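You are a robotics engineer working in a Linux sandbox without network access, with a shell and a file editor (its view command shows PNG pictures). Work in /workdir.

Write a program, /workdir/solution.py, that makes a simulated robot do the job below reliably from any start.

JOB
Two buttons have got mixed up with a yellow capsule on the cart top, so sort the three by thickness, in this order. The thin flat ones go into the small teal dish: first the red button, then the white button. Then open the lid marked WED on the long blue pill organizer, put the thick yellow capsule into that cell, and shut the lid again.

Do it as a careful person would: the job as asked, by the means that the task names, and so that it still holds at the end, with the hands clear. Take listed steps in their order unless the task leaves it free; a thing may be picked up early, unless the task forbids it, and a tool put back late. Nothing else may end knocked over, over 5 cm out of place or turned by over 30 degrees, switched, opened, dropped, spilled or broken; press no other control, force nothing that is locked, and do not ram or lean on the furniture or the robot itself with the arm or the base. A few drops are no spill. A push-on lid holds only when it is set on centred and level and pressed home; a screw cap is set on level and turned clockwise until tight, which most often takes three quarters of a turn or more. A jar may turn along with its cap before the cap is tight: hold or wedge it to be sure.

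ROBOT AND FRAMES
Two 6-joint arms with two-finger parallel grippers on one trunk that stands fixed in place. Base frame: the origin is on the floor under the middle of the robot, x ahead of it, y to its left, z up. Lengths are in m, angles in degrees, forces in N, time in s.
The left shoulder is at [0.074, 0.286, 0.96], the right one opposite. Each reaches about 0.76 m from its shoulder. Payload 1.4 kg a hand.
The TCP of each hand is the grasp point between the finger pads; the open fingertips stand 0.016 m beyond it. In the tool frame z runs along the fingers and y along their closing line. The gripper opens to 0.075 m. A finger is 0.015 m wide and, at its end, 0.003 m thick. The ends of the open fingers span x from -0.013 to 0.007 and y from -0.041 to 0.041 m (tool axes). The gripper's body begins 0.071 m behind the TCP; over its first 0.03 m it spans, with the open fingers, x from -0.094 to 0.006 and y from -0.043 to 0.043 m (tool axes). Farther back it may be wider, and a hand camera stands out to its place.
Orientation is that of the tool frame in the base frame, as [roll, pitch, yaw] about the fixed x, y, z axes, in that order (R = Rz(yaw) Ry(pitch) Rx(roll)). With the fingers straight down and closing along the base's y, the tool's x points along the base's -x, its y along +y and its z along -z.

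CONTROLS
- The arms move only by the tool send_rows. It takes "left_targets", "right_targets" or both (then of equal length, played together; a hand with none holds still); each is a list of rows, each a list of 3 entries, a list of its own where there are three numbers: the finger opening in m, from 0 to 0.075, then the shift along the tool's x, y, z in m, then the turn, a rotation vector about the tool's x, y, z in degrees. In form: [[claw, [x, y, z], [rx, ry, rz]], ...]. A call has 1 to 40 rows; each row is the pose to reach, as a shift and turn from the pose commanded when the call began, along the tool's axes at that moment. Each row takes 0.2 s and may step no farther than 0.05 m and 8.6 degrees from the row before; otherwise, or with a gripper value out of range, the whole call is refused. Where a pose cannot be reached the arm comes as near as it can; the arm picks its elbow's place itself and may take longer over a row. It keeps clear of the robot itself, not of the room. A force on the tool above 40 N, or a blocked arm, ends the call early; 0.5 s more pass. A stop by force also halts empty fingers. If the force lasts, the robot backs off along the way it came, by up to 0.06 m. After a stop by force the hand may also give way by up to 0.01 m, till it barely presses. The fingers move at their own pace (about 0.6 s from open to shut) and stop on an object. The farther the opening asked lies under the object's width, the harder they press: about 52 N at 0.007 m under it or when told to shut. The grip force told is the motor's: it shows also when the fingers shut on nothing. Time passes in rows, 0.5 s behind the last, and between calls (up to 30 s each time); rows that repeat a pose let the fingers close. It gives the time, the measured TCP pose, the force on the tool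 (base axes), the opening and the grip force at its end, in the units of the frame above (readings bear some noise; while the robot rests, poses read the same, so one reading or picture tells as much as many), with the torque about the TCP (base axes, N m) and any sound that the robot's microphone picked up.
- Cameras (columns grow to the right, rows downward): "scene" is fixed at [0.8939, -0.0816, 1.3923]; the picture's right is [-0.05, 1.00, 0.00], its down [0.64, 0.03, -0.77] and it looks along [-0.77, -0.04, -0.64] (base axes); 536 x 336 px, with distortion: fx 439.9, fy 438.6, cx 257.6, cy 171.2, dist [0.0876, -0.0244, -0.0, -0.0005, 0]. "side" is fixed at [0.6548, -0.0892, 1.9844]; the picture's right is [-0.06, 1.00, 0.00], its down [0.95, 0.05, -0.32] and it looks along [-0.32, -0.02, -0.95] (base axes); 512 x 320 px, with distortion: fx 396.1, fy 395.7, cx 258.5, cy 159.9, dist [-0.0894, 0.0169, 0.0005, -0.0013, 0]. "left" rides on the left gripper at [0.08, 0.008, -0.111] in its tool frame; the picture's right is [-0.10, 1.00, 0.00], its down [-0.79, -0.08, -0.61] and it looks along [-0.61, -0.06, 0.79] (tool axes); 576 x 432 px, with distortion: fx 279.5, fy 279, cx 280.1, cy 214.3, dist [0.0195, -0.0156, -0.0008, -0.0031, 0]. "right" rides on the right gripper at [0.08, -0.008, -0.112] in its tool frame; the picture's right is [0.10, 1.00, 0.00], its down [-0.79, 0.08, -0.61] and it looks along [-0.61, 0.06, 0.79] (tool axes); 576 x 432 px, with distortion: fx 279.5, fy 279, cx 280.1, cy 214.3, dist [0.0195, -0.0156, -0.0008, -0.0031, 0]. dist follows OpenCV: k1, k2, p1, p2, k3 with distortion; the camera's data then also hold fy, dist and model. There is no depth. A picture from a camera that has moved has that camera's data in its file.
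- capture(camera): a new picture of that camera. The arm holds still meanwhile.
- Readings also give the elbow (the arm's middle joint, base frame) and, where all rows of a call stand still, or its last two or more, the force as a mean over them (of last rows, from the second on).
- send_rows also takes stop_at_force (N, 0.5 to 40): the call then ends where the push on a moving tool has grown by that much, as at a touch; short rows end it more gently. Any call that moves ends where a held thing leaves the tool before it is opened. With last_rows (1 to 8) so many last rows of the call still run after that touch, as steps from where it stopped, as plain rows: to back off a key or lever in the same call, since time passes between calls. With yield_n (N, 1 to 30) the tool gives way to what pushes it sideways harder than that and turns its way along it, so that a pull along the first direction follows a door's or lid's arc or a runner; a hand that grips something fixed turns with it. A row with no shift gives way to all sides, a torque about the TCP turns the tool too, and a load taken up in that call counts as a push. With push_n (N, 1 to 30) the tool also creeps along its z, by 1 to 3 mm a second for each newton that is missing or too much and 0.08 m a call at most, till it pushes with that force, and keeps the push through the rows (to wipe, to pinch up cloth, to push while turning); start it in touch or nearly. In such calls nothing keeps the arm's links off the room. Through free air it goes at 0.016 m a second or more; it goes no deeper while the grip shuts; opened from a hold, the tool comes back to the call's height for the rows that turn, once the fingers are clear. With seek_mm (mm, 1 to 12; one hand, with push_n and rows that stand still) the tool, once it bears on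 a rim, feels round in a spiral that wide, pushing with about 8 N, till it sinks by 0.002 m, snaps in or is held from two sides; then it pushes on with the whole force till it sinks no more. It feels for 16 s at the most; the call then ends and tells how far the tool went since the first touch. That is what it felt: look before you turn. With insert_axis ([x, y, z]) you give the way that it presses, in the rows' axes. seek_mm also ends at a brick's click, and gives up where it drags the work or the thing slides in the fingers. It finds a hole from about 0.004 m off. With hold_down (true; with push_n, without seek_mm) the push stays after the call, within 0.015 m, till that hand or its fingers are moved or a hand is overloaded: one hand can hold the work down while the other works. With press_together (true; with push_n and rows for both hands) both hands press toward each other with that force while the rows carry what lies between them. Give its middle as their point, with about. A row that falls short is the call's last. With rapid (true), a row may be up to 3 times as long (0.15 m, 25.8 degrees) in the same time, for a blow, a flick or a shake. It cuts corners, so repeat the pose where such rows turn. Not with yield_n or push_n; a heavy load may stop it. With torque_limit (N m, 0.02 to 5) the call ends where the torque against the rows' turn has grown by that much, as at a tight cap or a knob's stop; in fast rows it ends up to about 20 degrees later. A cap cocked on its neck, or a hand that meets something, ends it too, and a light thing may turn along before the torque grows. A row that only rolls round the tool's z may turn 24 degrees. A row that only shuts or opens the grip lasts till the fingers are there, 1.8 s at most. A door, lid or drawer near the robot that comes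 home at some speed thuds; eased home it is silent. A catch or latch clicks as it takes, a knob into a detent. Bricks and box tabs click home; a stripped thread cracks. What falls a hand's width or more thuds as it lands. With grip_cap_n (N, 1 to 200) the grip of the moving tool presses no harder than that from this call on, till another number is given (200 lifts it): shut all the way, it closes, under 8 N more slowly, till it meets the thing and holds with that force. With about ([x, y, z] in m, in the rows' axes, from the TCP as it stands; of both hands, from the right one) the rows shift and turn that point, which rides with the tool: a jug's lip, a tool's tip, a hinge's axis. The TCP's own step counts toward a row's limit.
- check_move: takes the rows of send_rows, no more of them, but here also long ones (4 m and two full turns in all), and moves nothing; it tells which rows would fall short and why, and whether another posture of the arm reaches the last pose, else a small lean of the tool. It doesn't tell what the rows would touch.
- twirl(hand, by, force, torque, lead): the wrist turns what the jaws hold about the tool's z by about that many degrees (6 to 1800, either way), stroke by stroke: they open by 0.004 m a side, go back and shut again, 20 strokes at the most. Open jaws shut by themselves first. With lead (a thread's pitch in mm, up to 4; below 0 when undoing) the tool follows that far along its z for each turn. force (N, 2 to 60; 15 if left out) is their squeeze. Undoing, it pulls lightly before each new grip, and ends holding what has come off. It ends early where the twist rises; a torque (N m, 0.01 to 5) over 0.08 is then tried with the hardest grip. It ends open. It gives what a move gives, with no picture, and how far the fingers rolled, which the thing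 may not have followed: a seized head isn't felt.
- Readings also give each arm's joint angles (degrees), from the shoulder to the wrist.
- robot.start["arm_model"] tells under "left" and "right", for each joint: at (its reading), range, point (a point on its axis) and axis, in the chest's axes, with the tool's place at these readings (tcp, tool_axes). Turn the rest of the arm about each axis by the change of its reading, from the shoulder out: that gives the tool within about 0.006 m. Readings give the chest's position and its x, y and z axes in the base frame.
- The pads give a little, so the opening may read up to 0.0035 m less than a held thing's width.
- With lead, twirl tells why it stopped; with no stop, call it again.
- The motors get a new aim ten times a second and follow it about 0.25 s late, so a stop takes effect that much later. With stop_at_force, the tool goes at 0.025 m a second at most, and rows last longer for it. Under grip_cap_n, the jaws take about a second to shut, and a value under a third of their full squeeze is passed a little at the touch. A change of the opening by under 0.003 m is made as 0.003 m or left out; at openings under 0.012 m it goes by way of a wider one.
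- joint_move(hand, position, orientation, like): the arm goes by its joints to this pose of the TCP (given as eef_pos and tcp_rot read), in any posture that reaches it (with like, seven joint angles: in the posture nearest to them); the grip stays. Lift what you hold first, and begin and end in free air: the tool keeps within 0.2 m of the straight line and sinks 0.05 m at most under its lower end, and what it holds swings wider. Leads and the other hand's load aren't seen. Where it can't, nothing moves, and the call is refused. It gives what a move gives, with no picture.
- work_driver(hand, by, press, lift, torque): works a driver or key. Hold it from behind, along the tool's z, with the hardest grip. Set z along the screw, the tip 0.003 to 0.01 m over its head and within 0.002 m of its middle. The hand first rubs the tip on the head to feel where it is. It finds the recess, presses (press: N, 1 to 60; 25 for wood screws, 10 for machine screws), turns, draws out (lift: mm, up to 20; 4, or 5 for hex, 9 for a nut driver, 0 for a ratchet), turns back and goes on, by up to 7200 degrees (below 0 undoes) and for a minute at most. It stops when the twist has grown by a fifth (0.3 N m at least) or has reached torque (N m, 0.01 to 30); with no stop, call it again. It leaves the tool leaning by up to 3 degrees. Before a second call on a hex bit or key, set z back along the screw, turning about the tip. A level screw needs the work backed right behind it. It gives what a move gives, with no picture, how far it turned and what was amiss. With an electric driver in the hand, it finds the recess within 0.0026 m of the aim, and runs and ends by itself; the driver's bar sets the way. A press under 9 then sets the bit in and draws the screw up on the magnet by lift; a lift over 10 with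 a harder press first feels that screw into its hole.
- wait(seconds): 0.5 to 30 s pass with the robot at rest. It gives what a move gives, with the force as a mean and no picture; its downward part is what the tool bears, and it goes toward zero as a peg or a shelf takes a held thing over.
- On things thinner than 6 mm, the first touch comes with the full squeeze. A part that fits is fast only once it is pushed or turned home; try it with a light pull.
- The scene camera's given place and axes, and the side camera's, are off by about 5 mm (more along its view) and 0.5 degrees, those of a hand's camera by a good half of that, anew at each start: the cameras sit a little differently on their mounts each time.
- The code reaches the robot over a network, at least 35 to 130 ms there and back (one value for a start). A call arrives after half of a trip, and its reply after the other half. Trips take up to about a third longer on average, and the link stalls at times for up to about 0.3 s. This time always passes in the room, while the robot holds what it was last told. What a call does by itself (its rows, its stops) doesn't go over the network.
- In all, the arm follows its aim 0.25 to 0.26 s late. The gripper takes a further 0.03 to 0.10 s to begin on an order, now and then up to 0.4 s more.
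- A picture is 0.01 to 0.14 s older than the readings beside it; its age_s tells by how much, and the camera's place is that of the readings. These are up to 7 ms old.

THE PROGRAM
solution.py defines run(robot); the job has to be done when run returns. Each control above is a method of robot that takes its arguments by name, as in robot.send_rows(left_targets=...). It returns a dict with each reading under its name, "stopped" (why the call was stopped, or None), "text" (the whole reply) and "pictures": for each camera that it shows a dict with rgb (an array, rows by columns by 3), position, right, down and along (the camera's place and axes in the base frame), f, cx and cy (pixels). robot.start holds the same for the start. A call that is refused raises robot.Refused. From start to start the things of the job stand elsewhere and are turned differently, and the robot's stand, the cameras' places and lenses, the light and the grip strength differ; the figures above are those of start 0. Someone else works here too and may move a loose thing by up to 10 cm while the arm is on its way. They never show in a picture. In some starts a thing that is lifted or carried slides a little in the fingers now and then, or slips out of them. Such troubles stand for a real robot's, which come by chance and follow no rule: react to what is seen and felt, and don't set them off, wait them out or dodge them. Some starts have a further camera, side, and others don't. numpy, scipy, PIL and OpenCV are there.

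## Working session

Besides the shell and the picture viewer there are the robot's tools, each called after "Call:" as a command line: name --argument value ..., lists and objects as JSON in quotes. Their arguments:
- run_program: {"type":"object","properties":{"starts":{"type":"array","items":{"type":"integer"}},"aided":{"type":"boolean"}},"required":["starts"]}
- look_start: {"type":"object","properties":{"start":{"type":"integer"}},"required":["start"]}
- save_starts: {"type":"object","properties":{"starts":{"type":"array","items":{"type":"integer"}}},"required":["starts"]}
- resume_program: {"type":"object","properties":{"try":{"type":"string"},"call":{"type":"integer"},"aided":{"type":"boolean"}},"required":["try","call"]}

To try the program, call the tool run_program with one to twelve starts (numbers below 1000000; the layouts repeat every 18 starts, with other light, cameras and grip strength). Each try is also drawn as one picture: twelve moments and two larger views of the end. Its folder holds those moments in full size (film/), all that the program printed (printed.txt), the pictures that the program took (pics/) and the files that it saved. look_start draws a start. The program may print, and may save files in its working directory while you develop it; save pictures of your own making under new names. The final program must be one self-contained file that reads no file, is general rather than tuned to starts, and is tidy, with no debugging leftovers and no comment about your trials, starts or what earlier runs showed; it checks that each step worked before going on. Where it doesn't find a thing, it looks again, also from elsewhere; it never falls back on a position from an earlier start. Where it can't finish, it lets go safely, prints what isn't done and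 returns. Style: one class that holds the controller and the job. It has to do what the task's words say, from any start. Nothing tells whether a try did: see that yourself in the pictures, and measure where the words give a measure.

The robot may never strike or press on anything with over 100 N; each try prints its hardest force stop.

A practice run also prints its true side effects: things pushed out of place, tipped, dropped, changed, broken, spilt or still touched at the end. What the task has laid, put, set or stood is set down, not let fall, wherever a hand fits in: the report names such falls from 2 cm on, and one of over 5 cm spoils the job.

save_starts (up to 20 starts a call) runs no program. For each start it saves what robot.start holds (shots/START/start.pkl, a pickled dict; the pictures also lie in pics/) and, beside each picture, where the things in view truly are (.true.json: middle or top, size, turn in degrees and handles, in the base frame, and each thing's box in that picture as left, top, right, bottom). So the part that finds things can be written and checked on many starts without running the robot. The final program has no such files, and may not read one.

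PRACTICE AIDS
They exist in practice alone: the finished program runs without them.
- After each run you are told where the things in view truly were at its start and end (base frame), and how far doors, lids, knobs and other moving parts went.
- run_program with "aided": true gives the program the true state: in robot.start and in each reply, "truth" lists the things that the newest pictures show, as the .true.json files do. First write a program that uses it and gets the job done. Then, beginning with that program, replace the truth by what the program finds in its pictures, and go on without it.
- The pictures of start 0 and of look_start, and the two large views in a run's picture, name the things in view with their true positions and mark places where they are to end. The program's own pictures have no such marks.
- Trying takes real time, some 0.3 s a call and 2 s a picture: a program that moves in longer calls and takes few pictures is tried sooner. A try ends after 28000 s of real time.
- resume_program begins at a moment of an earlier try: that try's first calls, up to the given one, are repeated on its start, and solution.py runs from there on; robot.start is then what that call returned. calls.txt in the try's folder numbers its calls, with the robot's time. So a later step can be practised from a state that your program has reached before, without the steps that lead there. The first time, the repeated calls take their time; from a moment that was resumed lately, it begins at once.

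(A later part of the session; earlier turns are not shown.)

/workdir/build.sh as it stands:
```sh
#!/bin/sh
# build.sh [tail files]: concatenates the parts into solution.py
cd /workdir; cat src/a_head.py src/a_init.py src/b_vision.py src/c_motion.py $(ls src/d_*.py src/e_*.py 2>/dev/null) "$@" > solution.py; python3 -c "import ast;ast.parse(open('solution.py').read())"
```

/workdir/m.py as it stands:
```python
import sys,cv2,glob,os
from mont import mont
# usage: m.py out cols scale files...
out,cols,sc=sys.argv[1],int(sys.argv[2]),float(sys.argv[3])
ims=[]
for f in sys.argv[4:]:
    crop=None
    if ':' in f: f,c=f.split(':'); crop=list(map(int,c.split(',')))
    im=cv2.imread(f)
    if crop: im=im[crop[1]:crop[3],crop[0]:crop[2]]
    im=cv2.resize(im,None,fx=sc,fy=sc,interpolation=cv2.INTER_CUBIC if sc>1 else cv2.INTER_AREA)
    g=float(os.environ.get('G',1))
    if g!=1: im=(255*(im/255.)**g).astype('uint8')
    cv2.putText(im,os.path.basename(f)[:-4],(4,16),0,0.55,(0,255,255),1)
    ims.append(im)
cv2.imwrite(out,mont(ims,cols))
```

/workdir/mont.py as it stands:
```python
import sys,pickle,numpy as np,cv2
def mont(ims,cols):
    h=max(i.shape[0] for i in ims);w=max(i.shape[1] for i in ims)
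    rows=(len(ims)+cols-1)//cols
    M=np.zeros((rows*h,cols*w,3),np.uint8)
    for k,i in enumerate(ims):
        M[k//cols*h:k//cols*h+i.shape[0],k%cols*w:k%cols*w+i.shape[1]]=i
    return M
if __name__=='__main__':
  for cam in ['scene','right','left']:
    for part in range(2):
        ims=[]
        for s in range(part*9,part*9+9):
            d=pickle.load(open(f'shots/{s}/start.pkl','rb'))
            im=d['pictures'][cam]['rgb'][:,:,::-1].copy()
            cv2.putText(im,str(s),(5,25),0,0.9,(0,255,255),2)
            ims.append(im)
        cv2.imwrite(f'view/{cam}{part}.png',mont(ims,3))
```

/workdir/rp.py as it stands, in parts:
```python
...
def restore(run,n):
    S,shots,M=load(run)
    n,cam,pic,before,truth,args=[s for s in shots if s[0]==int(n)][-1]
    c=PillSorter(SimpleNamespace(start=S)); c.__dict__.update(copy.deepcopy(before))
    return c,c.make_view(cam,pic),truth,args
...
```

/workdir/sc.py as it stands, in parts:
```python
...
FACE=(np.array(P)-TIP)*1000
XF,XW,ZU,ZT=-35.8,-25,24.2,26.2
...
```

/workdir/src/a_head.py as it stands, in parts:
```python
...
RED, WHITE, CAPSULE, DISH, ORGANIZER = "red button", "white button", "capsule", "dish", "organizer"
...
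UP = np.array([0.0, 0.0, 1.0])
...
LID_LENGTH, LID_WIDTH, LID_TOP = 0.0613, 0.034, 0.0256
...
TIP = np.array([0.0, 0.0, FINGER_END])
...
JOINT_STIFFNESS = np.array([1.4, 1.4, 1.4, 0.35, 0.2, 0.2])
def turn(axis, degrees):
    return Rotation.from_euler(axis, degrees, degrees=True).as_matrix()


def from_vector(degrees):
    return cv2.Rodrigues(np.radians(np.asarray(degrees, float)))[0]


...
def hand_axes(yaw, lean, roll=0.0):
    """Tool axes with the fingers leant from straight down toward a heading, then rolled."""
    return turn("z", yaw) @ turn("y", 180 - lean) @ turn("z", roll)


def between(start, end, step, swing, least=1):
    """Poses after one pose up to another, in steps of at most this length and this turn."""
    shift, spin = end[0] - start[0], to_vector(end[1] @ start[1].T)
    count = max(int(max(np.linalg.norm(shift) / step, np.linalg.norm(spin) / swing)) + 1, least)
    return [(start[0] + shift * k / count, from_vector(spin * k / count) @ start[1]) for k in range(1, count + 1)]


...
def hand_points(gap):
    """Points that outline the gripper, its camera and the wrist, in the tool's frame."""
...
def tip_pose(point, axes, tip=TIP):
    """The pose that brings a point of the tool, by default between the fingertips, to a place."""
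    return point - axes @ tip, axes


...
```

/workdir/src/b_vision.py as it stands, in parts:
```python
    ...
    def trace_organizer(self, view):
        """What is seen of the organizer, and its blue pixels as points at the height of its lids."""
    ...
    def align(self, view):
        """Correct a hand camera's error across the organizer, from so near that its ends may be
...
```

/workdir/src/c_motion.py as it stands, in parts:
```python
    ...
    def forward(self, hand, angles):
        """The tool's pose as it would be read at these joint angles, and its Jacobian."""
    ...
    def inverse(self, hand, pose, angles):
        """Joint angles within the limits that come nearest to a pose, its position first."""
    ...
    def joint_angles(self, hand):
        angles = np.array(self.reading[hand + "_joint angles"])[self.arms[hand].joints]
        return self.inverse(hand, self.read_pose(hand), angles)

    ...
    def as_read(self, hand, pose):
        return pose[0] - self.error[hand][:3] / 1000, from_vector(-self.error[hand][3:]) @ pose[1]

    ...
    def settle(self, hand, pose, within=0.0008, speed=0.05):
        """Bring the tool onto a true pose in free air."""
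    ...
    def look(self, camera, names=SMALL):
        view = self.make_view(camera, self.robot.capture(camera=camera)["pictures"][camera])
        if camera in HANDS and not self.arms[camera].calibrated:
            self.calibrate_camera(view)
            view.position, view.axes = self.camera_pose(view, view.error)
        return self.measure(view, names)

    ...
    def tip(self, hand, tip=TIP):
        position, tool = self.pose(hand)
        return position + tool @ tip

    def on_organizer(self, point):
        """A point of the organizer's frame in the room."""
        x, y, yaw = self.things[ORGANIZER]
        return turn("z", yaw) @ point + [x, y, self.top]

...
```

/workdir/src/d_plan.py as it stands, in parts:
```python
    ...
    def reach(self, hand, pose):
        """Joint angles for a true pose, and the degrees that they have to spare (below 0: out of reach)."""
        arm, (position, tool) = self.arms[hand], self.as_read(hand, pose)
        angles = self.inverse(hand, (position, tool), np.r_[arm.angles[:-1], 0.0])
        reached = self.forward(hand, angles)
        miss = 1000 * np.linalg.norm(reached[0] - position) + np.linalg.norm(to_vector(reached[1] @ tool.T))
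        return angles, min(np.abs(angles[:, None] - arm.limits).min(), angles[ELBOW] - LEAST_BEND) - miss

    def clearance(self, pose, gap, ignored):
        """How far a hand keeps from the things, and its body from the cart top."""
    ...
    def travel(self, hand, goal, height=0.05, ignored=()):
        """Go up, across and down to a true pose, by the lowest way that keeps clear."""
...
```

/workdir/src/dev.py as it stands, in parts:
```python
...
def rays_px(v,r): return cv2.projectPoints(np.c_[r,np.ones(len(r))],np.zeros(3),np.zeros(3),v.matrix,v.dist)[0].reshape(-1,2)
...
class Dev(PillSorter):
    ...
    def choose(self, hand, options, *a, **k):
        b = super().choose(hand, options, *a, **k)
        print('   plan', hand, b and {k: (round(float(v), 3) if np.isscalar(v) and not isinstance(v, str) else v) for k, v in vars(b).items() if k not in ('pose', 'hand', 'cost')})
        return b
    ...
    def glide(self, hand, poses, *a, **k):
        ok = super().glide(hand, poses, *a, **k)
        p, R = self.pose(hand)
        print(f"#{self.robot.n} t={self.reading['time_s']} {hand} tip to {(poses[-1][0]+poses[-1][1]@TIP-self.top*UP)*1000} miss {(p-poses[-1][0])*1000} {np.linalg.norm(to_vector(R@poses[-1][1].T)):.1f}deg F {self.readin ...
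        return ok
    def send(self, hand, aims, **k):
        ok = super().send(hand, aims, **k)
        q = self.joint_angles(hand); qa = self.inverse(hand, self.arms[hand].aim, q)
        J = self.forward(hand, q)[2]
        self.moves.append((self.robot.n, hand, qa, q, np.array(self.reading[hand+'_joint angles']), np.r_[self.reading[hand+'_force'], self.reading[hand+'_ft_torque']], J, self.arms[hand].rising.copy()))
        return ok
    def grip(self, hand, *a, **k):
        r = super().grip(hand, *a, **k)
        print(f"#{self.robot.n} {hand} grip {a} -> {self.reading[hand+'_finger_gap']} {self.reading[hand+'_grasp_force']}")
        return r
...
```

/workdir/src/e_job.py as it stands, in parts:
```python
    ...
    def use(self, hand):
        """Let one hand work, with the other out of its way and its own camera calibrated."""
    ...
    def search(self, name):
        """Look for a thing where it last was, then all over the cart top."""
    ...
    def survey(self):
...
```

Call:
run_program --starts '[9]' --aided true

```text
start 9: the program ran to its end; ended at 85 s after 51 calls; force stops 0; side effects: none; picture: runs/014_start9/film.png
truly, at the start (base frame, m): coat button middle [0.369, 0.093, 0.802], turned -37.0 degrees; pill dish middle [0.458, -0.117, 0.81], turned 81.0 degrees; coat button middle [0.364, -0.086, 0.802], turned -10.0 degrees; morning pill organizer wednesday lid middle [0.421, 0.12, 0.826], turned to -0.0 degrees (shut 0.0, open 110.0); fish oil capsule middle [0.359, 0.178, 0.805], turned -10.0 degrees; morning pill organizer wednesday cell top [0.426, 0.12, 0.804], turned -90.0 degrees; morning pill organizer monday lid middle [0.421, 0.191, 0.826], turned to -0.0 degrees (shut 0.0, open 110.0); morning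 pill organizer tuesday lid middle [0.421, 0.156, 0.826], turned to -0.0 degrees (shut 0.0, open 110.0); morning pill organizer sunday lid middle [0.421, 0.227, 0.826], turned to -0.0 degrees (shut 0.0, open 110.0); morning pill organizer saturday lid middle [0.421, 0.013, 0.826], turned to -0.0 degrees (shut 0.0, open 110.0); morning pill organizer thursday lid middle [0.421, 0.084, 0.826], turned to -0.0 degrees (shut 0.0, open 110.0); morning pill organizer middle [0.426, 0.12, 0.812], turned -90.0 degrees; morning pill organizer friday lid middle [0.421, 0.048, 0.826], turned to -0.0 degrees (shut 0.0, open 110.0); microwave timer middle [0.383, 0.42, 0.93], turned to 0.0 degrees (shut 0.0, open 200.0); cart leaf bracket middle [0.339, 0.434, 0.733], turned to 0.0 degrees (shut 0.0, open 90.0); lid middle [0.706, -0.09, 1.01], turned 90.0 degrees
truly, at the end (base frame, m): coat button middle [0.369, 0.093, 0.802], turned -37.0 degrees; pill dish middle [0.458, -0.117, 0.81], turned 81.0 degrees; coat button middle [0.364, -0.086, 0.802], turned -10.0 degrees; morning pill organizer wednesday lid middle [0.444, 0.108, 0.828], turned to 4.6 degrees (shut 0.0, open 110.0); fish oil capsule middle [0.359, 0.178, 0.805], turned -10.0 degrees; morning pill organizer wednesday cell top [0.449, 0.107, 0.804], turned -106.0 degrees; morning pill organizer thursday lid middle [0.435, 0.074, 0.826], turned to -0.0 degrees (shut 0.0, open 110.0); morning pill organizer friday lid middle [0.425, 0.039, 0.826], turned to -0.0 degrees (shut 0.0, open 110.0); morning pill organizer middle [0.449, 0.107, 0.812], turned -106.0 degrees; morning pill organizer tuesday lid middle [0.454, 0.142, 0.826], turned to -0.0 degrees (shut 0.0, open 110.0); morning pill organizer saturday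 lid middle [0.415, 0.005, 0.826], turned to -0.0 degrees (shut 0.0, open 110.0); morning pill organizer monday lid middle [0.464, 0.177, 0.826], turned to -0.0 degrees (shut 0.0, open 110.0); morning pill organizer sunday lid middle [0.474, 0.211, 0.826], turned to -0.0 degrees (shut 0.0, open 110.0); microwave timer middle [0.383, 0.42, 0.93], turned to 0.0 degrees (shut 0.0, open 200.0); cart leaf bracket middle [0.339, 0.434, 0.733], turned to 0.0 degrees (shut 0.0, open 90.0); water bottle middle [0.706, -0.09, 0.906], turned 90.0 degrees
truly, parts that move: morning pill organizer wednesday lid turns from 0 (shut) to 110 (open) degrees: -0 at the start, -0 to 9.2 on the way, 4.6 at the end; morning pill organizer monday lid turns from 0 (shut) to 110 (open) degrees: -0 at the start, -0 to -0 on the way, -0 at the end; morning pill organizer tuesday lid turns from 0 (shut) to 110 (open) degrees: -0 at the start, -0 to -0 on the way, -0 at the end; morning pill organizer sunday lid turns from 0 (shut) to 110 (open) degrees: -0 at the start, -0 to -0 on the way, -0 at the end; morning pill organizer saturday lid turns from 0 (shut) to 110 (open) degrees: -0 at the start, -0 to -0 on the way, -0 at the end; morning pill organizer thursday lid turns from 0 (shut) to 110 (open) degrees: -0 at the start, -0 to -0 on the way, -0 at the end; morning pill organizer friday lid turns from 0 (shut) to 110 (open) degrees: -0 at the start, -0 to -0 on the way, -0 at the end; microwave timer turns from 0 (shut) to 200 (open) degrees: 0 at the start, 0 to 0 on the way, 0 at the end
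array([-2.7,  0.2, -0.4, -0. , -2.2,  0.8]))
#28 t=66.5 left tip to [396.2 102.   21.1] miss [-2.5  1.1  0.3] 0.2deg F [-3.0, 0.5, 1.3] 
#29 glance left True err [ -5.4   3.4 -13.1   2.8  -2.9   1.6] (217, np.float64(0.23), array([-1.2, -0.1,  1.9,  0.2,  1.1, -0. ]))
IN upper [-28.5 -25.2  32.3] 0.0247 0.2 [-3.0, 0.5, 1.3] org [([0.427, 0.12, 0.812], -90.0, 0)] lid [-0.0] 
#30 bear left [-0. -0. -7.] F [1.3, -1.2, 4.5] tip [-36.9 -18.1  18.5] org [([0.426, 0.12, 0.812], -90.0, 0)] lid [-0.0] 
BEAR upper [-32.  -24.9  27.7] 0.0249 1.7 [1.3, -1.2, 4.5] org [([0.426, 0.12, 0.812], -90.0, 0)] lid [-0.0] 
GAP 21.5 upper [-32.1 -24.9  27.6] 0.0222 0.9 [0.0, 0.3, 4.8] org [([0.426, 0.12, 0.812], -90.0, 0)] lid [-0.0] 
GAP 18.0 upper [-32.  -23.9  27.5] 0.0173 6.9 [0.1, 0.0, 4.2] org [([0.429, 0.119, 0.812], -91.0, 0)] lid [0.1] 
   #37 | stopped in row 1 (left hand): the held thing left the tool; the commanded pose is now the measured one ['stopped in row 1 (left hand): the held thing left the tool; the commanded pose is now the measured one']
GAP 14.5 upper [-29.6 -22.8  30.4] 0.0156 0.1 [0.3, -0.2, -2.9] org [([0.434, 0.117, 0.812], -93.0, 0)] lid [-0.0] 
GAP 11.0 upper [-30.9 -23.2  29.2] 0.0114 4.2 [0.1, 0.0, 0.7] org [([0.434, 0.117, 0.812], -93.0, 0)] lid [0.1] 
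   #41 | stopped in row 2 (left hand): the held thing left the tool; the commanded pose is now the measured one ['stopped in row 2 (left hand): the held thing left the tool; the commanded pose is now the measured one']
GAP 7.5 upper [-30.4 -23.1  30.7] 0.0079 1.2 [-0.8, 2.5, 0.0] org [([0.437, 0.115, 0.812], -94.0, 0)] lid [3.9] 
GAP 4.0 upper [-27.1 -24.4  35.6] 0.0054 16.9 [0.0, 0.1, 1.1] org [([0.442, 0.11, 0.812], -101.0, 0)] lid [9.2] 
GAP 0.5 upper [-25.2 -25.8  39.5] 0.0041 56.2 [0.6, -0.2, -0.4] org [([0.445, 0.107, 0.821], -104.0, 4)] lid [5.4] 
#48 bear left [-0. -0. -2.] F [0.8, -0.6, 3.6] tip [-24.3 -26.7  42. ] org [([0.447, 0.105, 0.827], -105.0, 7)] lid [4.9] 
OPEN upper [-25.  -28.6  42.2] 0.0253 0.0 [0.7, 0.5, 3.0] org [([0.449, 0.107, 0.812], -106.0, 0)] lid [4.6] 
#50 t=85.3 left tip to [360.2 103.1  24.1] miss [ 5.  -4.1  8.2] 0.2deg F [3.4, -0.6, -2.5] 
OUT upper [-55.7 -29.4  41.8] 0.0253 0.1 [3.4, -0.6, -2.5] org [([0.449, 0.107, 0.812], -106.0, 0)] lid [4.6] 
#51 look left err [ -3.    6.3 -31.5   0.3 -10.2   2.4] A org[-25.6  11.7]
KEYS ['stopped in row 1 (left hand)', 'truth', 'stopped', 'pictures', 'taken', 'time_s', 'text', 'stopped in row 2 (left hand)'] calls 51 cpu 6
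```

```bash
cd /workdir && ls runs/014_start9 runs/014_start9/pics | tr '\n' ' '; grep -n "SPARE" -A16 runs/014_start9/printed.txt | cut -c1-200; P=runs/014_start9/pics; L=($(ls $P/*left.png)); n=${#L[@]}; G=0.6 python3 m.py view/a.png 3 0.8 runs/014_start9/o025_left.jpg:300,150,900,700 runs/014_start9/o027_left.jpg:300,150,900,700 runs/014_start9/o029_left.jpg:300,150,900,700
```

```text
runs/014_start9: calls.txt film film.png o000_scene.jpg o003_right.jpg o006_right.jpg o010_left.jpg o013_left.jpg o015_left.jpg o019_left.jpg o022_left.jpg o027_left.jpg o029_left.jpg o051_left.jpg pics printed.txt shots.pkl solution.py  runs/014_start9/pics: 000_left.json 000_left.png 000_right.json 000_right.png 000_scene.json 000_scene.png 000_side.json 000_side.png 004_right.json 004_right.png 008_right.json 008_right.png 013_left.json 013_left.png 018_left.json 018_left.png 020_left.json 020_left.png 026_left.json 026_left.png 029_left.json 029_left.png 036_left.json 036_left.png 038_left.json 038_left.png 041_left.json 041_left.png 042_scene.json 042_scene.png 044_left.json 044_left.png 046_left.json 046_left.png 048_left.json 048_left.png 051_left.json 051_left.png 053_left.json 053_left.png 055_left.json 055_left.png 057_left.json 057_left.png 058_scene.json 058_scene.png 063_left.json 063_left.png 21:SPARE (array([ 36.2,  19.4, 156. , -51.6, 114.9,  78.6]), np.float64(18.981573313858377)) 0.0074091624535422744
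22-#16 left grip (0.025, 200.0) -> 0.0246 0.0
23-#18 t=53.2 left tip to [334.7 128.2  60.6] miss [-0.4 -0.5 -0.1] 0.1deg F [1.4, 1.3, 2.3] 
24-#19 look left err [  0.5   3.3 -14.3   2.7  -0.6   0.9] A org[-0.3  1.6]
25-#20 t=55.8 left tip to [368.2 102.8  31.1] miss [-2.2  3.1 -2.5] 0.6deg F [-2.5, 1.0, 2.5] 
26-#21 t=57.4 left tip to [368.2 102.8  31.1] miss [ 1.4 -0.7  0.6] 0.2deg F [-2.0, 0.9, 0.6] 
27-#22 glance left True err [ -1.4   3.3 -14.7   2.6  -1.8   0.9] (249, np.float64(0.24), array([-1.9,  0.1, -0.4, -0.1, -1.2, -0. ]))
28-#23 t=59.3 left tip to [380.2 102.5  23.1] miss [ 1.2 -0.9  2.5] 0.6deg F [-1.9, 0.2, 1.1] 
29-#24 t=60.9 left tip to [380.2 102.5  23.1] miss [-0.2 -0.3 -1.4] 0.2deg F [-0.6, 1.3, 2.2] 
30-#25 t=62.4 left tip to [380.2 102.5  23.1] miss [ 1.5 -0.7  0.2] 0.2deg F [1.1, 0.2, -2.7] 
31-#26 t=64.0 left tip to [380.2 102.5  23.1] miss [-0.3 -0.  -0.2] 0.1deg F [3.6, -0.5, -2.8] 
32-#27 glance left True err [ -4.1   3.5 -15.1   2.6  -3.9   1.7] (242, np.float64(0.41), array([-2.7,  0.2, -0.4, -0. , -2.2,  0.8]))
33-#28 t=66.5 left tip to [396.2 102.   21.1] miss [-2.5  1.1  0.3] 0.2deg F [-3.0, 0.5, 1.3] 
34-#29 glance left True err [ -5.4   3.4 -13.1   2.8  -2.9   1.6] (217, np.float64(0.23), array([-1.2, -0.1,  1.9,  0.2,  1.1, -0. ]))
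35-IN upper [-28.5 -25.2  32.3] 0.0247 0.2 [-3.0, 0.5, 1.3] org [([0.427, 0.12, 0.812], -90.0, 0)] lid [-0.0] 
36-#30 bear left [-0. -0. -7.] F [1.3, -1.2, 4.5] tip [-36.9 -18.1  18.5] org [([0.426, 0.12, 0.812], -90.0, 0)] lid [-0.0] 
37-BEAR upper [-32.  -24.9  27.7] 0.0249 1.7 [1.3, -1.2, 4.5] org [([0.426, 0.12, 0.812], -90.0, 0)] lid [-0.0] [ WARN:0@0.024] global loadsave.cpp:275 findDecoder imread_('runs/014_start9/o025_left.jpg'): can't open/read file: check file path/integrity
Traceback (most recent call last):
  File "/workdir/m.py", line 10, in <module>
    if crop: im=im[crop[1]:crop[3],crop[0]:crop[2]]
                ~~^^^^^^^^^^^^^^^^^^^^^^^^^^^^^^^^^
TypeError: 'NoneType' object is not subscriptable
```

```bash
cd /workdir && R=runs/014_start9; G=0.7 python3 m.py view/a.png 2 0.6 $R/o019_left.jpg $R/o022_left.jpg $R/o027_left.jpg $R/o029_left.jpg; G=0.6 python3 m.py view/b.png 4 1.6 $R/pics/0{41,44,46,48,51,53,55,57}_left.png:150,90,400,300
```

```text
(no output)
```

View /workdir/view/a.png

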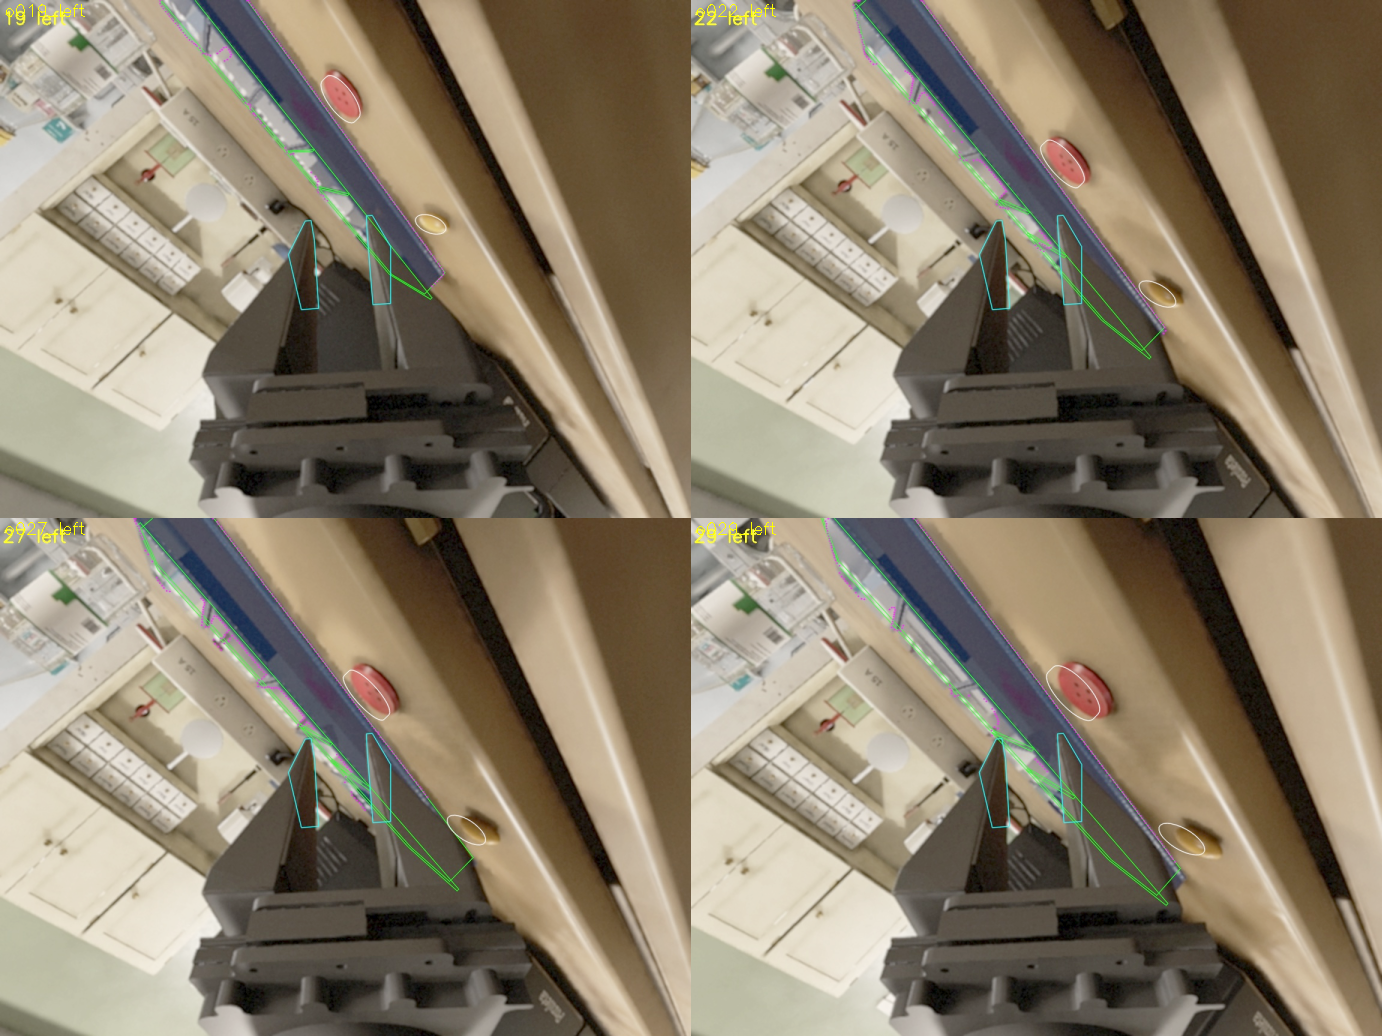

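View /workdir/view/b.png

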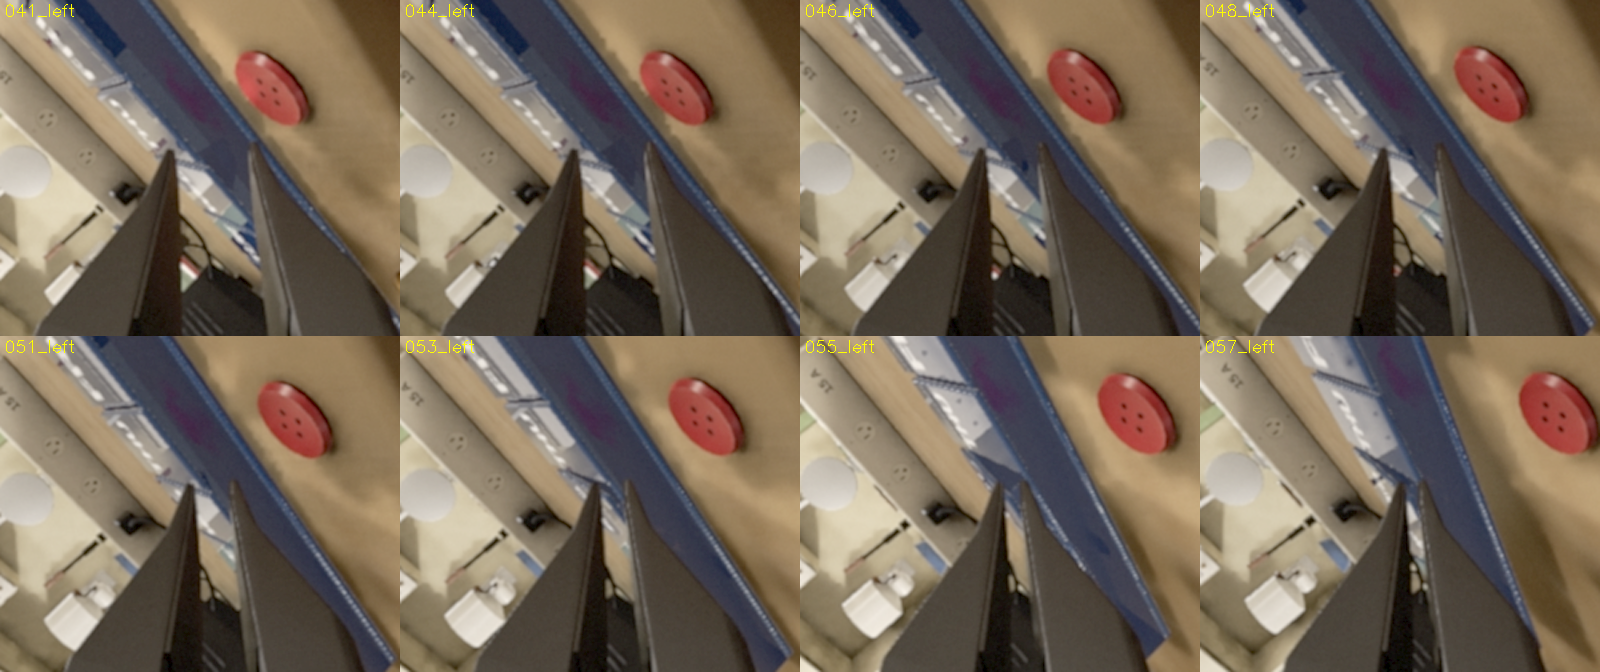

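```bash
cd /workdir
cat > sc3.py <<'EOF'
exec(open('sc.py').read().split("if __name__")[0])
C=np.array([5.,0,0])
def state(R,P,g):
    n=R[:,1]*np.sign(R[2,1]); U=(FACE-C)@R.T+P; D=U-n*g
    ud=D[:,0]>XF; w=ud&(np.abs(D[:,1])<17); o=ud&(np.abs(D[:,1])>18.7)
    j=np.argmax(np.where(w,D[:,2],-1e9)); lift=D[j,2]-ZU
    m=(U[:,0]>XF)&(np.abs(U[:,1])<17)
    cap=((U[m,2]-ZT)*61.3/(25.5-U[m,0])).min()
    e=R@[-.707,0,-.707]
    H=(hand_points(round(g)/1000)-TIP)*1000@R.T+P-R@C-n*g/2; f=hand_points(round(g)/1000)[:,2]>-0.03
    return f"lift {lift:5.1f} Q {D[j,1]:5.1f} | room thu {ZU-D[o,2].max() if o.any() else 99:4.1f} wedtop {cap-max(lift,0):4.1f} wall {XW-D[:,0].max():4.1f} slope {np.degrees(np.arctan2(e[2],-e[0])):.0f} fing {H[f,2].min():.0f} body {H[~f,2].min():.0f}"
for h,lean,roll in [(0,66,-78),(-10,66,-80),(-10,62,-82)]:
  R=hand_axes(h,lean,roll)
  for yP in (-31,):
    P=np.array([-23,yP,ZT])
    print(h,lean,roll,yP,'g24',state(R,P,24))
    for g in (13,10):
      for a in (0,10,18):
        print('    g',g,'rot',a,state(from_vector(np.array([.88,.47,0])*a)@R,P,g))
EOF
python3 sc3.py
```

```text
0 66 -78 -31 g24 lift -14.5 Q -10.8 | room thu 16.5 wedtop  5.3 wall  6.6 slope 36 fing 2 body 5
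    g 13 rot 0 lift  -1.8 Q  -8.3 | room thu  4.2 wedtop  5.3 wall  2.3 slope 36 fing 12 body 10
    g 13 rot 10 lift   2.7 Q  -8.1 | room thu  1.9 wedtop  6.2 wall  3.0 slope 46 fing 13 body 18
    g 13 rot 18 lift   7.1 Q  -7.8 | room thu -0.1 wedtop  5.7 wall  3.3 slope 53 fing 15 body 17
    g 10 rot 0 lift   1.8 Q  -7.4 | room thu  0.8 wedtop  3.5 wall  1.1 slope 36 fing 15 body 11
    g 10 rot 10 lift   7.1 Q  -7.0 | room thu -2.1 wedtop  1.8 wall  1.5 slope 46 fing 16 body 19
    g 10 rot 18 lift  10.8 Q  -7.8 | room thu -4.4 wedtop  2.0 wall  1.8 slope 53 fing 17 body 18
-10 66 -80 -31 g24 lift -12.4 Q  -4.1 | room thu 16.4 wedtop  4.8 wall  4.2 slope 41 fing 2 body 5
    g 13 rot 0 lift   1.1 Q   0.4 | room thu  4.2 wedtop  3.8 wall  0.2 slope 41 fing 12 body 10
    g 13 rot 10 lift   6.9 Q   0.1 | room thu  1.9 wedtop  1.3 wall  0.9 slope 52 fing 13 body 21
    g 13 rot 18 lift  12.3 Q  -0.0 | room thu -0.1 wedtop -0.5 wall  1.3 slope 60 fing 15 body 27
    g 10 rot 0 lift   4.7 Q   1.5 | room thu  0.9 wedtop  0.1 wall -0.9 slope 41 fing 15 body 12
    g 10 rot 10 lift  11.3 Q   1.5 | room thu -2.0 wedtop -3.0 wall -0.4 slope 52 fing 16 body 22
    g 10 rot 18 lift  17.5 Q   1.5 | room thu -4.3 wedtop -5.7 wall -0.1 slope 60 fing 17 body 28
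-10 62 -82 -31 g24 lift -13.4 Q  -7.3 | room thu 16.3 wedtop  4.5 wall  5.9 slope 43 fing 3 body 13
    g 13 rot 0 lift   1.0 Q  -0.7 | room thu  3.9 wedtop  3.6 wall  1.1 slope 43 fing 13 body 18
    g 13 rot 10 lift   6.7 Q  -1.0 | room thu  1.3 wedtop  0.9 wall  1.8 slope 54 fing 14 body 28
    g 13 rot 18 lift  11.9 Q  -1.1 | room thu -0.7 wedtop -0.8 wall  2.3 slope 62 fing 15 body 36
    g 10 rot 0 lift   4.6 Q   0.5 | room thu  0.1 wedtop -0.0 wall -0.2 slope 43 fing 15 body 19
    g 10 rot 10 lift  11.0 Q   0.5 | room thu -2.4 wedtop -3.5 wall  0.3 slope 54 fing 16 body 29
    g 10 rot 18 lift  17.1 Q   0.5 | room thu -5.2 wedtop -6.0 wall  0.6 slope 62 fing 17 body 37
```

```bash
cd /workdir && cat > exp/e9.py <<'EOF'
def push(c, hand, pose, force):
    arm = c.arms[hand]
    now = c.joint_angles(hand)
    angles = c.inverse(hand, c.as_read(hand, pose), now)
    torque = c.forward(hand, angles)[2][:3].T @ force
    arm.rising = np.where(np.abs(angles - now) > 0.3, angles > now, arm.rising)
    led = angles + np.choose(arm.rising, arm.lead) + torque / JOINT_STIFFNESS
    aim = c.forward(hand, np.clip(led, *(arm.limits + [0.5, -0.5]).T))[:2]
    return c.send(hand, between(arm.aim, aim, 0.004, 1.5) + [aim] * 2)
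def pry(c, h, lean, roll, x0, y0, gap, shut, N):
    corner = lambda g: TIP + [0.005, -g / 2, 0]
    spin = turn('z', c.things[ORGANIZER][2])
    axes = spin @ hand_axes(h, lean, roll)
    def at(x, z, y=y0, g=gap, a=0):
        return tip_pose(c.on_organizer([x, y, z]), from_vector(spin @ [.88 * a, .47 * a, 0]) @ axes, corner(g))
    print('SPARE', c.reach('left', at(x0, LID_TOP)), c.reach('left', at(x0, LID_TOP, a=15)), c.clearance(at(x0, LID_TOP), gap, [ORGANIZER]))
    c.grip("left", gap, 200.0)
    c.travel("left", at(-0.06, 0.07), 0.06)
    c.look("left", (CAPSULE,))
    c.settle("left", at(-0.05, 0.04), 0.003)
    c.settle("left", at(-0.042, 0.029))
    c.glide("left", [at(x0, 0.0285)], 0.02, touching=True)
    show = lambda s: print(s, 'upper', (c.tip('left', corner(c.reading['left_finger_gap'])) - c.on_organizer(np.zeros(3))) * 1000, c.reading['left_finger_gap'], c.reading['left_grasp_force'], c.reading['left_force'], c.state())
    show('IN')
    c.glide("left", [at(x0, 0.024)], 0.02, touching=True); show('DOWN')
    push(c, 'left', at(x0, LID_TOP), -N * UP); show('BEAR')
    c.robot.capture(camera='left'); c.robot.capture(camera='scene')
    arm = c.arms['left']
    arm.gap = shut
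    push(c, 'left', at(x0, LID_TOP, g=shut), -N * UP); show('SHUT')
    for a in range(3, 19, 3):
        ok = push(c, 'left', at(x0, LID_TOP, g=shut, a=a), -N * UP); show(f'ROT {a}')
        c.robot.capture(camera='left')
        if not ok: break
    c.robot.capture(camera='scene')
    push(c, 'left', at(x0, LID_TOP, g=shut, a=a), -2 * UP); show('EASE')
    arm.gap = gap
    c.glide('left', [at(x0 - 0.002, 0.03, a=a), at(-0.06, 0.035, a=a)], 0.03, touching=True); show('OUT')
    c.look('left', ())
def job(c):
    c.survey()
    c.use('left')
    c.search(ORGANIZER)
    pry(c, -5, 65, -78, -0.023, -0.029, 0.021, 0.012, 10)
EOF
./build.sh src/dev.py exp/e9.py
```

```text
(no output)
```

Call:
run_program --starts '[9]' --aided true

```text
start 9: the program ran to its end; ended at 93 s after 48 calls; force stops 0; side effects: none; picture: runs/015_start9/film.png
truly, at the start (base frame, m): coat button middle [0.369, 0.093, 0.802], turned -37.0 degrees; pill dish middle [0.458, -0.117, 0.81], turned 81.0 degrees; coat button middle [0.364, -0.086, 0.802], turned -10.0 degrees; morning pill organizer wednesday lid middle [0.421, 0.12, 0.826], turned to -0.0 degrees (shut 0.0, open 110.0); fish oil capsule middle [0.359, 0.178, 0.805], turned -10.0 degrees; morning pill organizer wednesday cell top [0.426, 0.12, 0.804], turned -90.0 degrees; morning pill organizer monday lid middle [0.421, 0.191, 0.826], turned to -0.0 degrees (shut 0.0, open 110.0); morning pill organizer tuesday lid middle [0.421, 0.156, 0.826], turned to -0.0 degrees (shut 0.0, open 110.0); morning pill organizer sunday lid middle [0.421, 0.227, 0.826], turned to -0.0 degrees (shut 0.0, open 110.0); morning pill organizer saturday lid middle [0.421, 0.013, 0.826], turned to -0.0 degrees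 (shut 0.0, open 110.0); morning pill organizer thursday lid middle [0.421, 0.084, 0.826], turned to -0.0 degrees (shut 0.0, open 110.0); morning pill organizer middle [0.426, 0.12, 0.812], turned -90.0 degrees; morning pill organizer friday lid middle [0.421, 0.048, 0.826], turned to -0.0 degrees (shut 0.0, open 110.0); microwave timer middle [0.383, 0.42, 0.93], turned to 0.0 degrees (shut 0.0, open 200.0); cart leaf bracket middle [0.339, 0.434, 0.733], turned to 0.0 degrees (shut 0.0, open 90.0); lid middle [0.706, -0.09, 1.01], turned 90.0 degrees
truly, at the end (base frame, m): coat button middle [0.369, 0.093, 0.802], turned -37.0 degrees; pill dish middle [0.458, -0.117, 0.81], turned 81.0 degrees; coat button middle [0.364, -0.086, 0.802], turned -10.0 degrees; morning pill organizer wednesday lid middle [0.429, 0.118, 0.826], turned to -0.0 degrees (shut 0.0, open 110.0); fish oil capsule middle [0.359, 0.178, 0.805], turned -10.0 degrees; morning pill organizer wednesday cell top [0.434, 0.118, 0.804], turned -91.0 degrees; morning pill organizer thursday lid middle [0.429, 0.082, 0.828], turned to 3.9 degrees (shut 0.0, open 110.0); morning pill organizer friday lid middle [0.428, 0.046, 0.826], turned to -0.0 degrees (shut 0.0, open 110.0); morning pill organizer saturday lid middle [0.427, 0.011, 0.826], turned to -0.0 degrees (shut 0.0, open 110.0); morning pill organizer middle [0.434, 0.118, 0.812], turned -91.0 degrees; morning pill organizer tuesday lid middle [0.43, 0.153, 0.826], turned to -0.0 degrees (shut 0.0, open 110.0); morning pill organizer monday lid middle [0.431, 0.189, 0.826], turned to -0.0 degrees (shut 0.0, open 110.0); morning pill organizer sunday lid middle [0.432, 0.225, 0.826], turned to -0.0 degrees (shut 0.0, open 110.0); microwave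 timer middle [0.383, 0.42, 0.93], turned to 0.0 degrees (shut 0.0, open 200.0); cart leaf bracket middle [0.339, 0.434, 0.733], turned to 0.0 degrees (shut 0.0, open 90.0); water bottle middle [0.706, -0.09, 0.906], turned 90.0 degrees
truly, parts that move: morning pill organizer wednesday lid turns from 0 (shut) to 110 (open) degrees: -0 at the start, -0 to -0 on the way, -0 at the end; morning pill organizer monday lid turns from 0 (shut) to 110 (open) degrees: -0 at the start, -0 to -0 on the way, -0 at the end; morning pill organizer tuesday lid turns from 0 (shut) to 110 (open) degrees: -0 at the start, -0 to -0 on the way, -0 at the end; morning pill organizer sunday lid turns from 0 (shut) to 110 (open) degrees: -0 at the start, -0 to -0 on the way, -0 at the end; morning pill organizer saturday lid turns from 0 (shut) to 110 (open) degrees: -0 at the start, -0 to -0 on the way, -0 at the end; morning pill organizer thursday lid turns from 0 (shut) to 110 (open) degrees: -0 at the start, -0 to 7.7 on the way, 3.9 at the end; morning pill organizer friday lid turns from 0 (shut) to 110 (open) degrees: -0 at the start, -0 to -0 on the way, -0 at the end; microwave timer turns from 0 (shut) to 200 (open) degrees: 0 at the start, 0 to 0 on the way, 0 at the end
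 62.8  20.6] miss [-0.7  0.  -1.1] 0.4deg F [-2.4, 1.4, 2.7] 
#24 t=66.0 left tip to [381.   62.8  20.6] miss [ 1.6 -0.1 -1.2] 0.3deg F [-1.4, -1.2, -0.1] 
#25 t=67.5 left tip to [381.   62.8  20.6] miss [ 0.5 -0.5 -1.1] 0.0deg F [1.8, 0.0, -3.2] 
#26 t=69.1 left tip to [381.   62.8  20.6] miss [-0.8  0.8 -0.2] 0.1deg F [1.3, -1.4, -4.2] 
#27 t=71.5 left tip to [400.   62.7  20.1] miss [-1.1  1.3  0.8] 0.3deg F [-2.7, 0.3, 2.0] 
IN upper [-24.4 -27.6  29.1] 0.0206 0.0 [-2.7, 0.3, 2.0] org [([0.428, 0.12, 0.812], -89.0, 0)] lid [-0.0] 
#28 t=73.2 left tip to [400.   62.7  15.6] miss [0.4 0.7 4.4] 0.5deg F [-1.4, 1.4, 4.2] 
DOWN upper [-22.9 -28.1  28.5] 0.0207 0.2 [-1.4, 1.4, 4.2] org [([0.429, 0.12, 0.812], -89.0, 0)] lid [-0.0] 
BEAR upper [-24.8 -30.2  25.7] 0.0212 2.9 [0.7, 0.2, 3.9] org [([0.429, 0.119, 0.812], -89.0, 0)] lid [-0.0] 
SHUT upper [-24.2 -29.1  26.1] 0.0127 2.6 [1.1, -0.5, 0.9] org [([0.429, 0.119, 0.812], -89.0, 1)] lid [-0.0] 
ROT 3 upper [-24.2 -30.2  26.7] 0.0121 2.9 [-0.2, 0.9, 4.0] org [([0.434, 0.118, 0.812], -91.0, 0)] lid [-0.0] [('thursday', 3.4)]
ROT 6 upper [-24.1 -30.   26.3] 0.012 3.2 [1.4, -0.8, 2.7] org [([0.434, 0.118, 0.812], -91.0, 0)] lid [-0.0] [('thursday', 3.5)]
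ROT 9 upper [-24.3 -30.3  26.1] 0.012 2.7 [1.2, 0.1, 2.5] org [([0.434, 0.118, 0.812], -91.0, 0)] lid [-0.0] [('thursday', 3.6)]
ROT 12 upper [-24.3 -30.7  25.8] 0.012 2.5 [1.3, 0.4, 3.8] org [([0.434, 0.118, 0.812], -91.0, 0)] lid [-0.0] [('thursday', 3.7)]
ROT 15 upper [-24.  -30.8  25.4] 0.012 2.5 [0.1, 1.5, 4.6] org [([0.434, 0.118, 0.812], -91.0, 0)] lid [-0.0] [('thursday', 3.9)]
ROT 18 upper [-23.8 -30.8  25.1] 0.0122 3.6 [-1.2, 1.5, 4.1] org [([0.434, 0.118, 0.812], -91.0, 0)] lid [-0.0] [('thursday', 4.3)]
   #46 | stopped in row 5 (left hand): the held thing left the tool; the commanded pose is now the measured one ['stopped in row 5 (left hand): the held thing left the tool; the commanded pose is now the measured one']
EASE upper [-19.9 -31.5  30.8] 0.0115 0.0 [-0.1, 0.2, 0.4] org [([0.436, 0.117, 0.812], -91.0, 0)] lid [-0.0] [('thursday', 7.7)]
#47 t=93.0 left tip to [361.9  64.9  29.5] miss [-1.2  1.7 -0.5] 1.6deg F [1.6, -2.0, -1.6] 
OUT upper [-61.7 -26.8  33.8] 0.0205 0.1 [1.6, -2.0, -1.6] org [([0.434, 0.118, 0.812], -91.0, 0)] lid [-0.0] [('thursday', 3.9)]
#48 look left err [ -0.8   2.6 -10.2   0.9  -0.6  -0. ] A org[-1.2 -4.2]
KEYS ['stopped', 'pictures', 'text', 'time_s', 'taken', 'truth', 'stopped in row 5 (left hand)'] calls 48 cpu 7
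```

```bash
cd /workdir && grep -n "SPARE" -B3 -A8 runs/015_start9/printed.txt | cut -c1-220; R=runs/015_start9; ls $R/*.jpg | tail -3; G=0.7 python3 m.py view/a.png 2 0.6 $R/o019_left.jpg $R/o048_left.jpg
```

```text
18-   plan left {'gap': 0.075, 'room': 0.093, 'merit': 12.0, 'left_over': 25.564}
19-#14 t=42.2 left tip to [408.9 121.  120. ] miss [ 0.3 -0.2  0.6] 0.4deg F [-4.6, 1.1, -1.3] 
20-#15 look left err [-2.   3.7 -4.5  2.4 -0.7  0.2] A org[3.8 1. ] dis[-1.2 -2.3] red[-0.5 -0.1] whi[-1.6 -1.2] cap[-1.4 -0.5]
21:SPARE (array([ 36.9,  29.9, 159.1, -70.1, 117.1,  94.9]), np.float64(15.894168694356091)) (array([ 39. ,  17.4, 152.1, -39.4, 121.9,  90. ]), np.float64(22.868656898438942)) 0.003927621751757767
22-#16 left grip (0.021, 200.0) -> 0.0206 0.0
23-#18 t=56.4 left tip to [366.4  99.7  61.6] miss [-0.1  0.6  0.1] 0.3deg F [1.0, 0.9, 3.1] 
24-#19 look left err [  1.7   3.4 -10.6   2.1   1.3   0.4] A org[  0.4 -35.9] cap[ 0.7 37.9]
25-#20 t=59.5 left tip to [373.   62.9  31.6] miss [-3.1  2.7 -2.5] 0.2deg F [-0.3, 1.8, 3.5] 
26-#21 t=61.1 left tip to [373.   62.9  31.6] miss [ 1.8 -1.1  2.5] 0.5deg F [-0.2, 0.2, -2.1] 
27-#22 t=62.6 left tip to [373.   62.9  31.6] miss [-0.9  1.2 -0.6] 0.4deg F [0.6, -0.6, -1.8] 
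28-#23 t=64.4 left tip to [381.   62.8  20.6] miss [-0.7  0.  -1.1] 0.4deg F [-2.4, 1.4, 2.7] 
29-#24 t=66.0 left tip to [381.   62.8  20.6] miss [ 1.6 -0.1 -1.2] 0.3deg F [-1.4, -1.2, -0.1] 
runs/015_start9/o015_left.jpg
runs/015_start9/o019_left.jpg
runs/015_start9/o048_left.jpg
```

View /workdir/view/a.png

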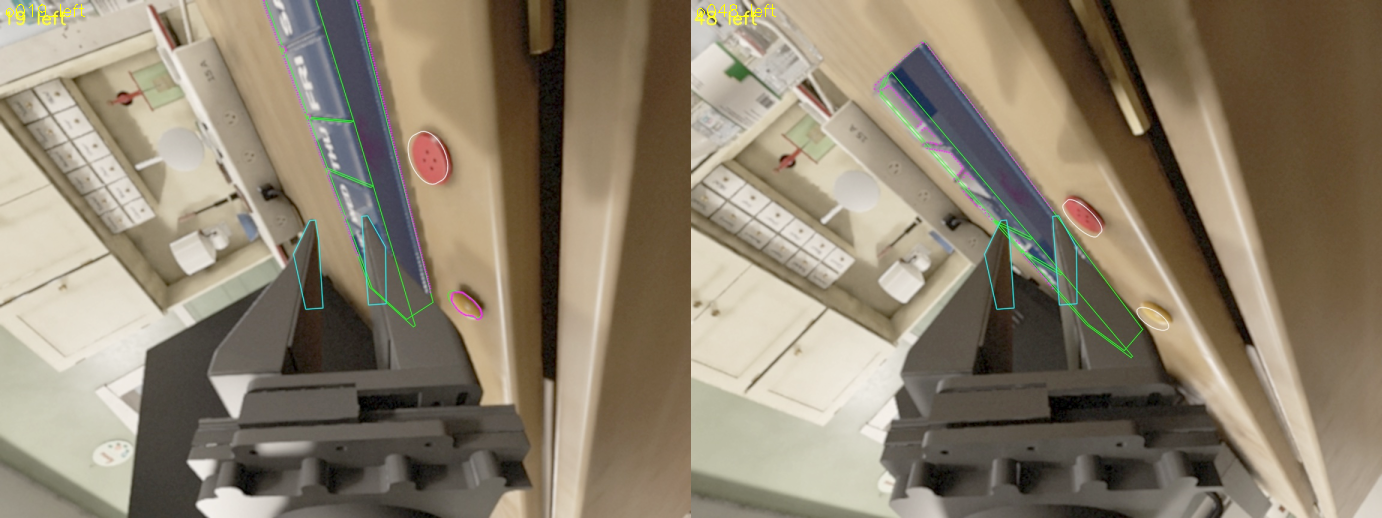

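```bash
cd /workdir && cat > t6.py <<'EOF'
__name__='x'
exec(open('rp.py').read())
ims=[]
for run,n in ((15,19),(15,15),(14,27),(15,48)):
    c,v,truth,args=restore(run,n)
    seen=c.trace_organizer(v)[0]
    im=(255*(np.clip(v.rgb,0,255)/255)**.6).astype(np.uint8)[:,:,::-1].copy()
    cs=cv2.findContours((~v.clear).astype(np.uint8),cv2.RETR_EXTERNAL,cv2.CHAIN_APPROX_NONE)[0]
    cv2.drawContours(im,cs,-1,(0,255,255),1)
    for p in rays_px(v,seen[0]): im[int(round(p[1])).__index__().__index__() if 0 else min(int(round(p[1])),431),min(int(round(p[0])),575)]=(255,0,255)
    ims.append(cv2.resize(im,None,fx=1.25,fy=1.25))
cv2.imwrite('view/a.png',mont(ims,2))
EOF
python3 t6.py
```

```text
(no output)
```

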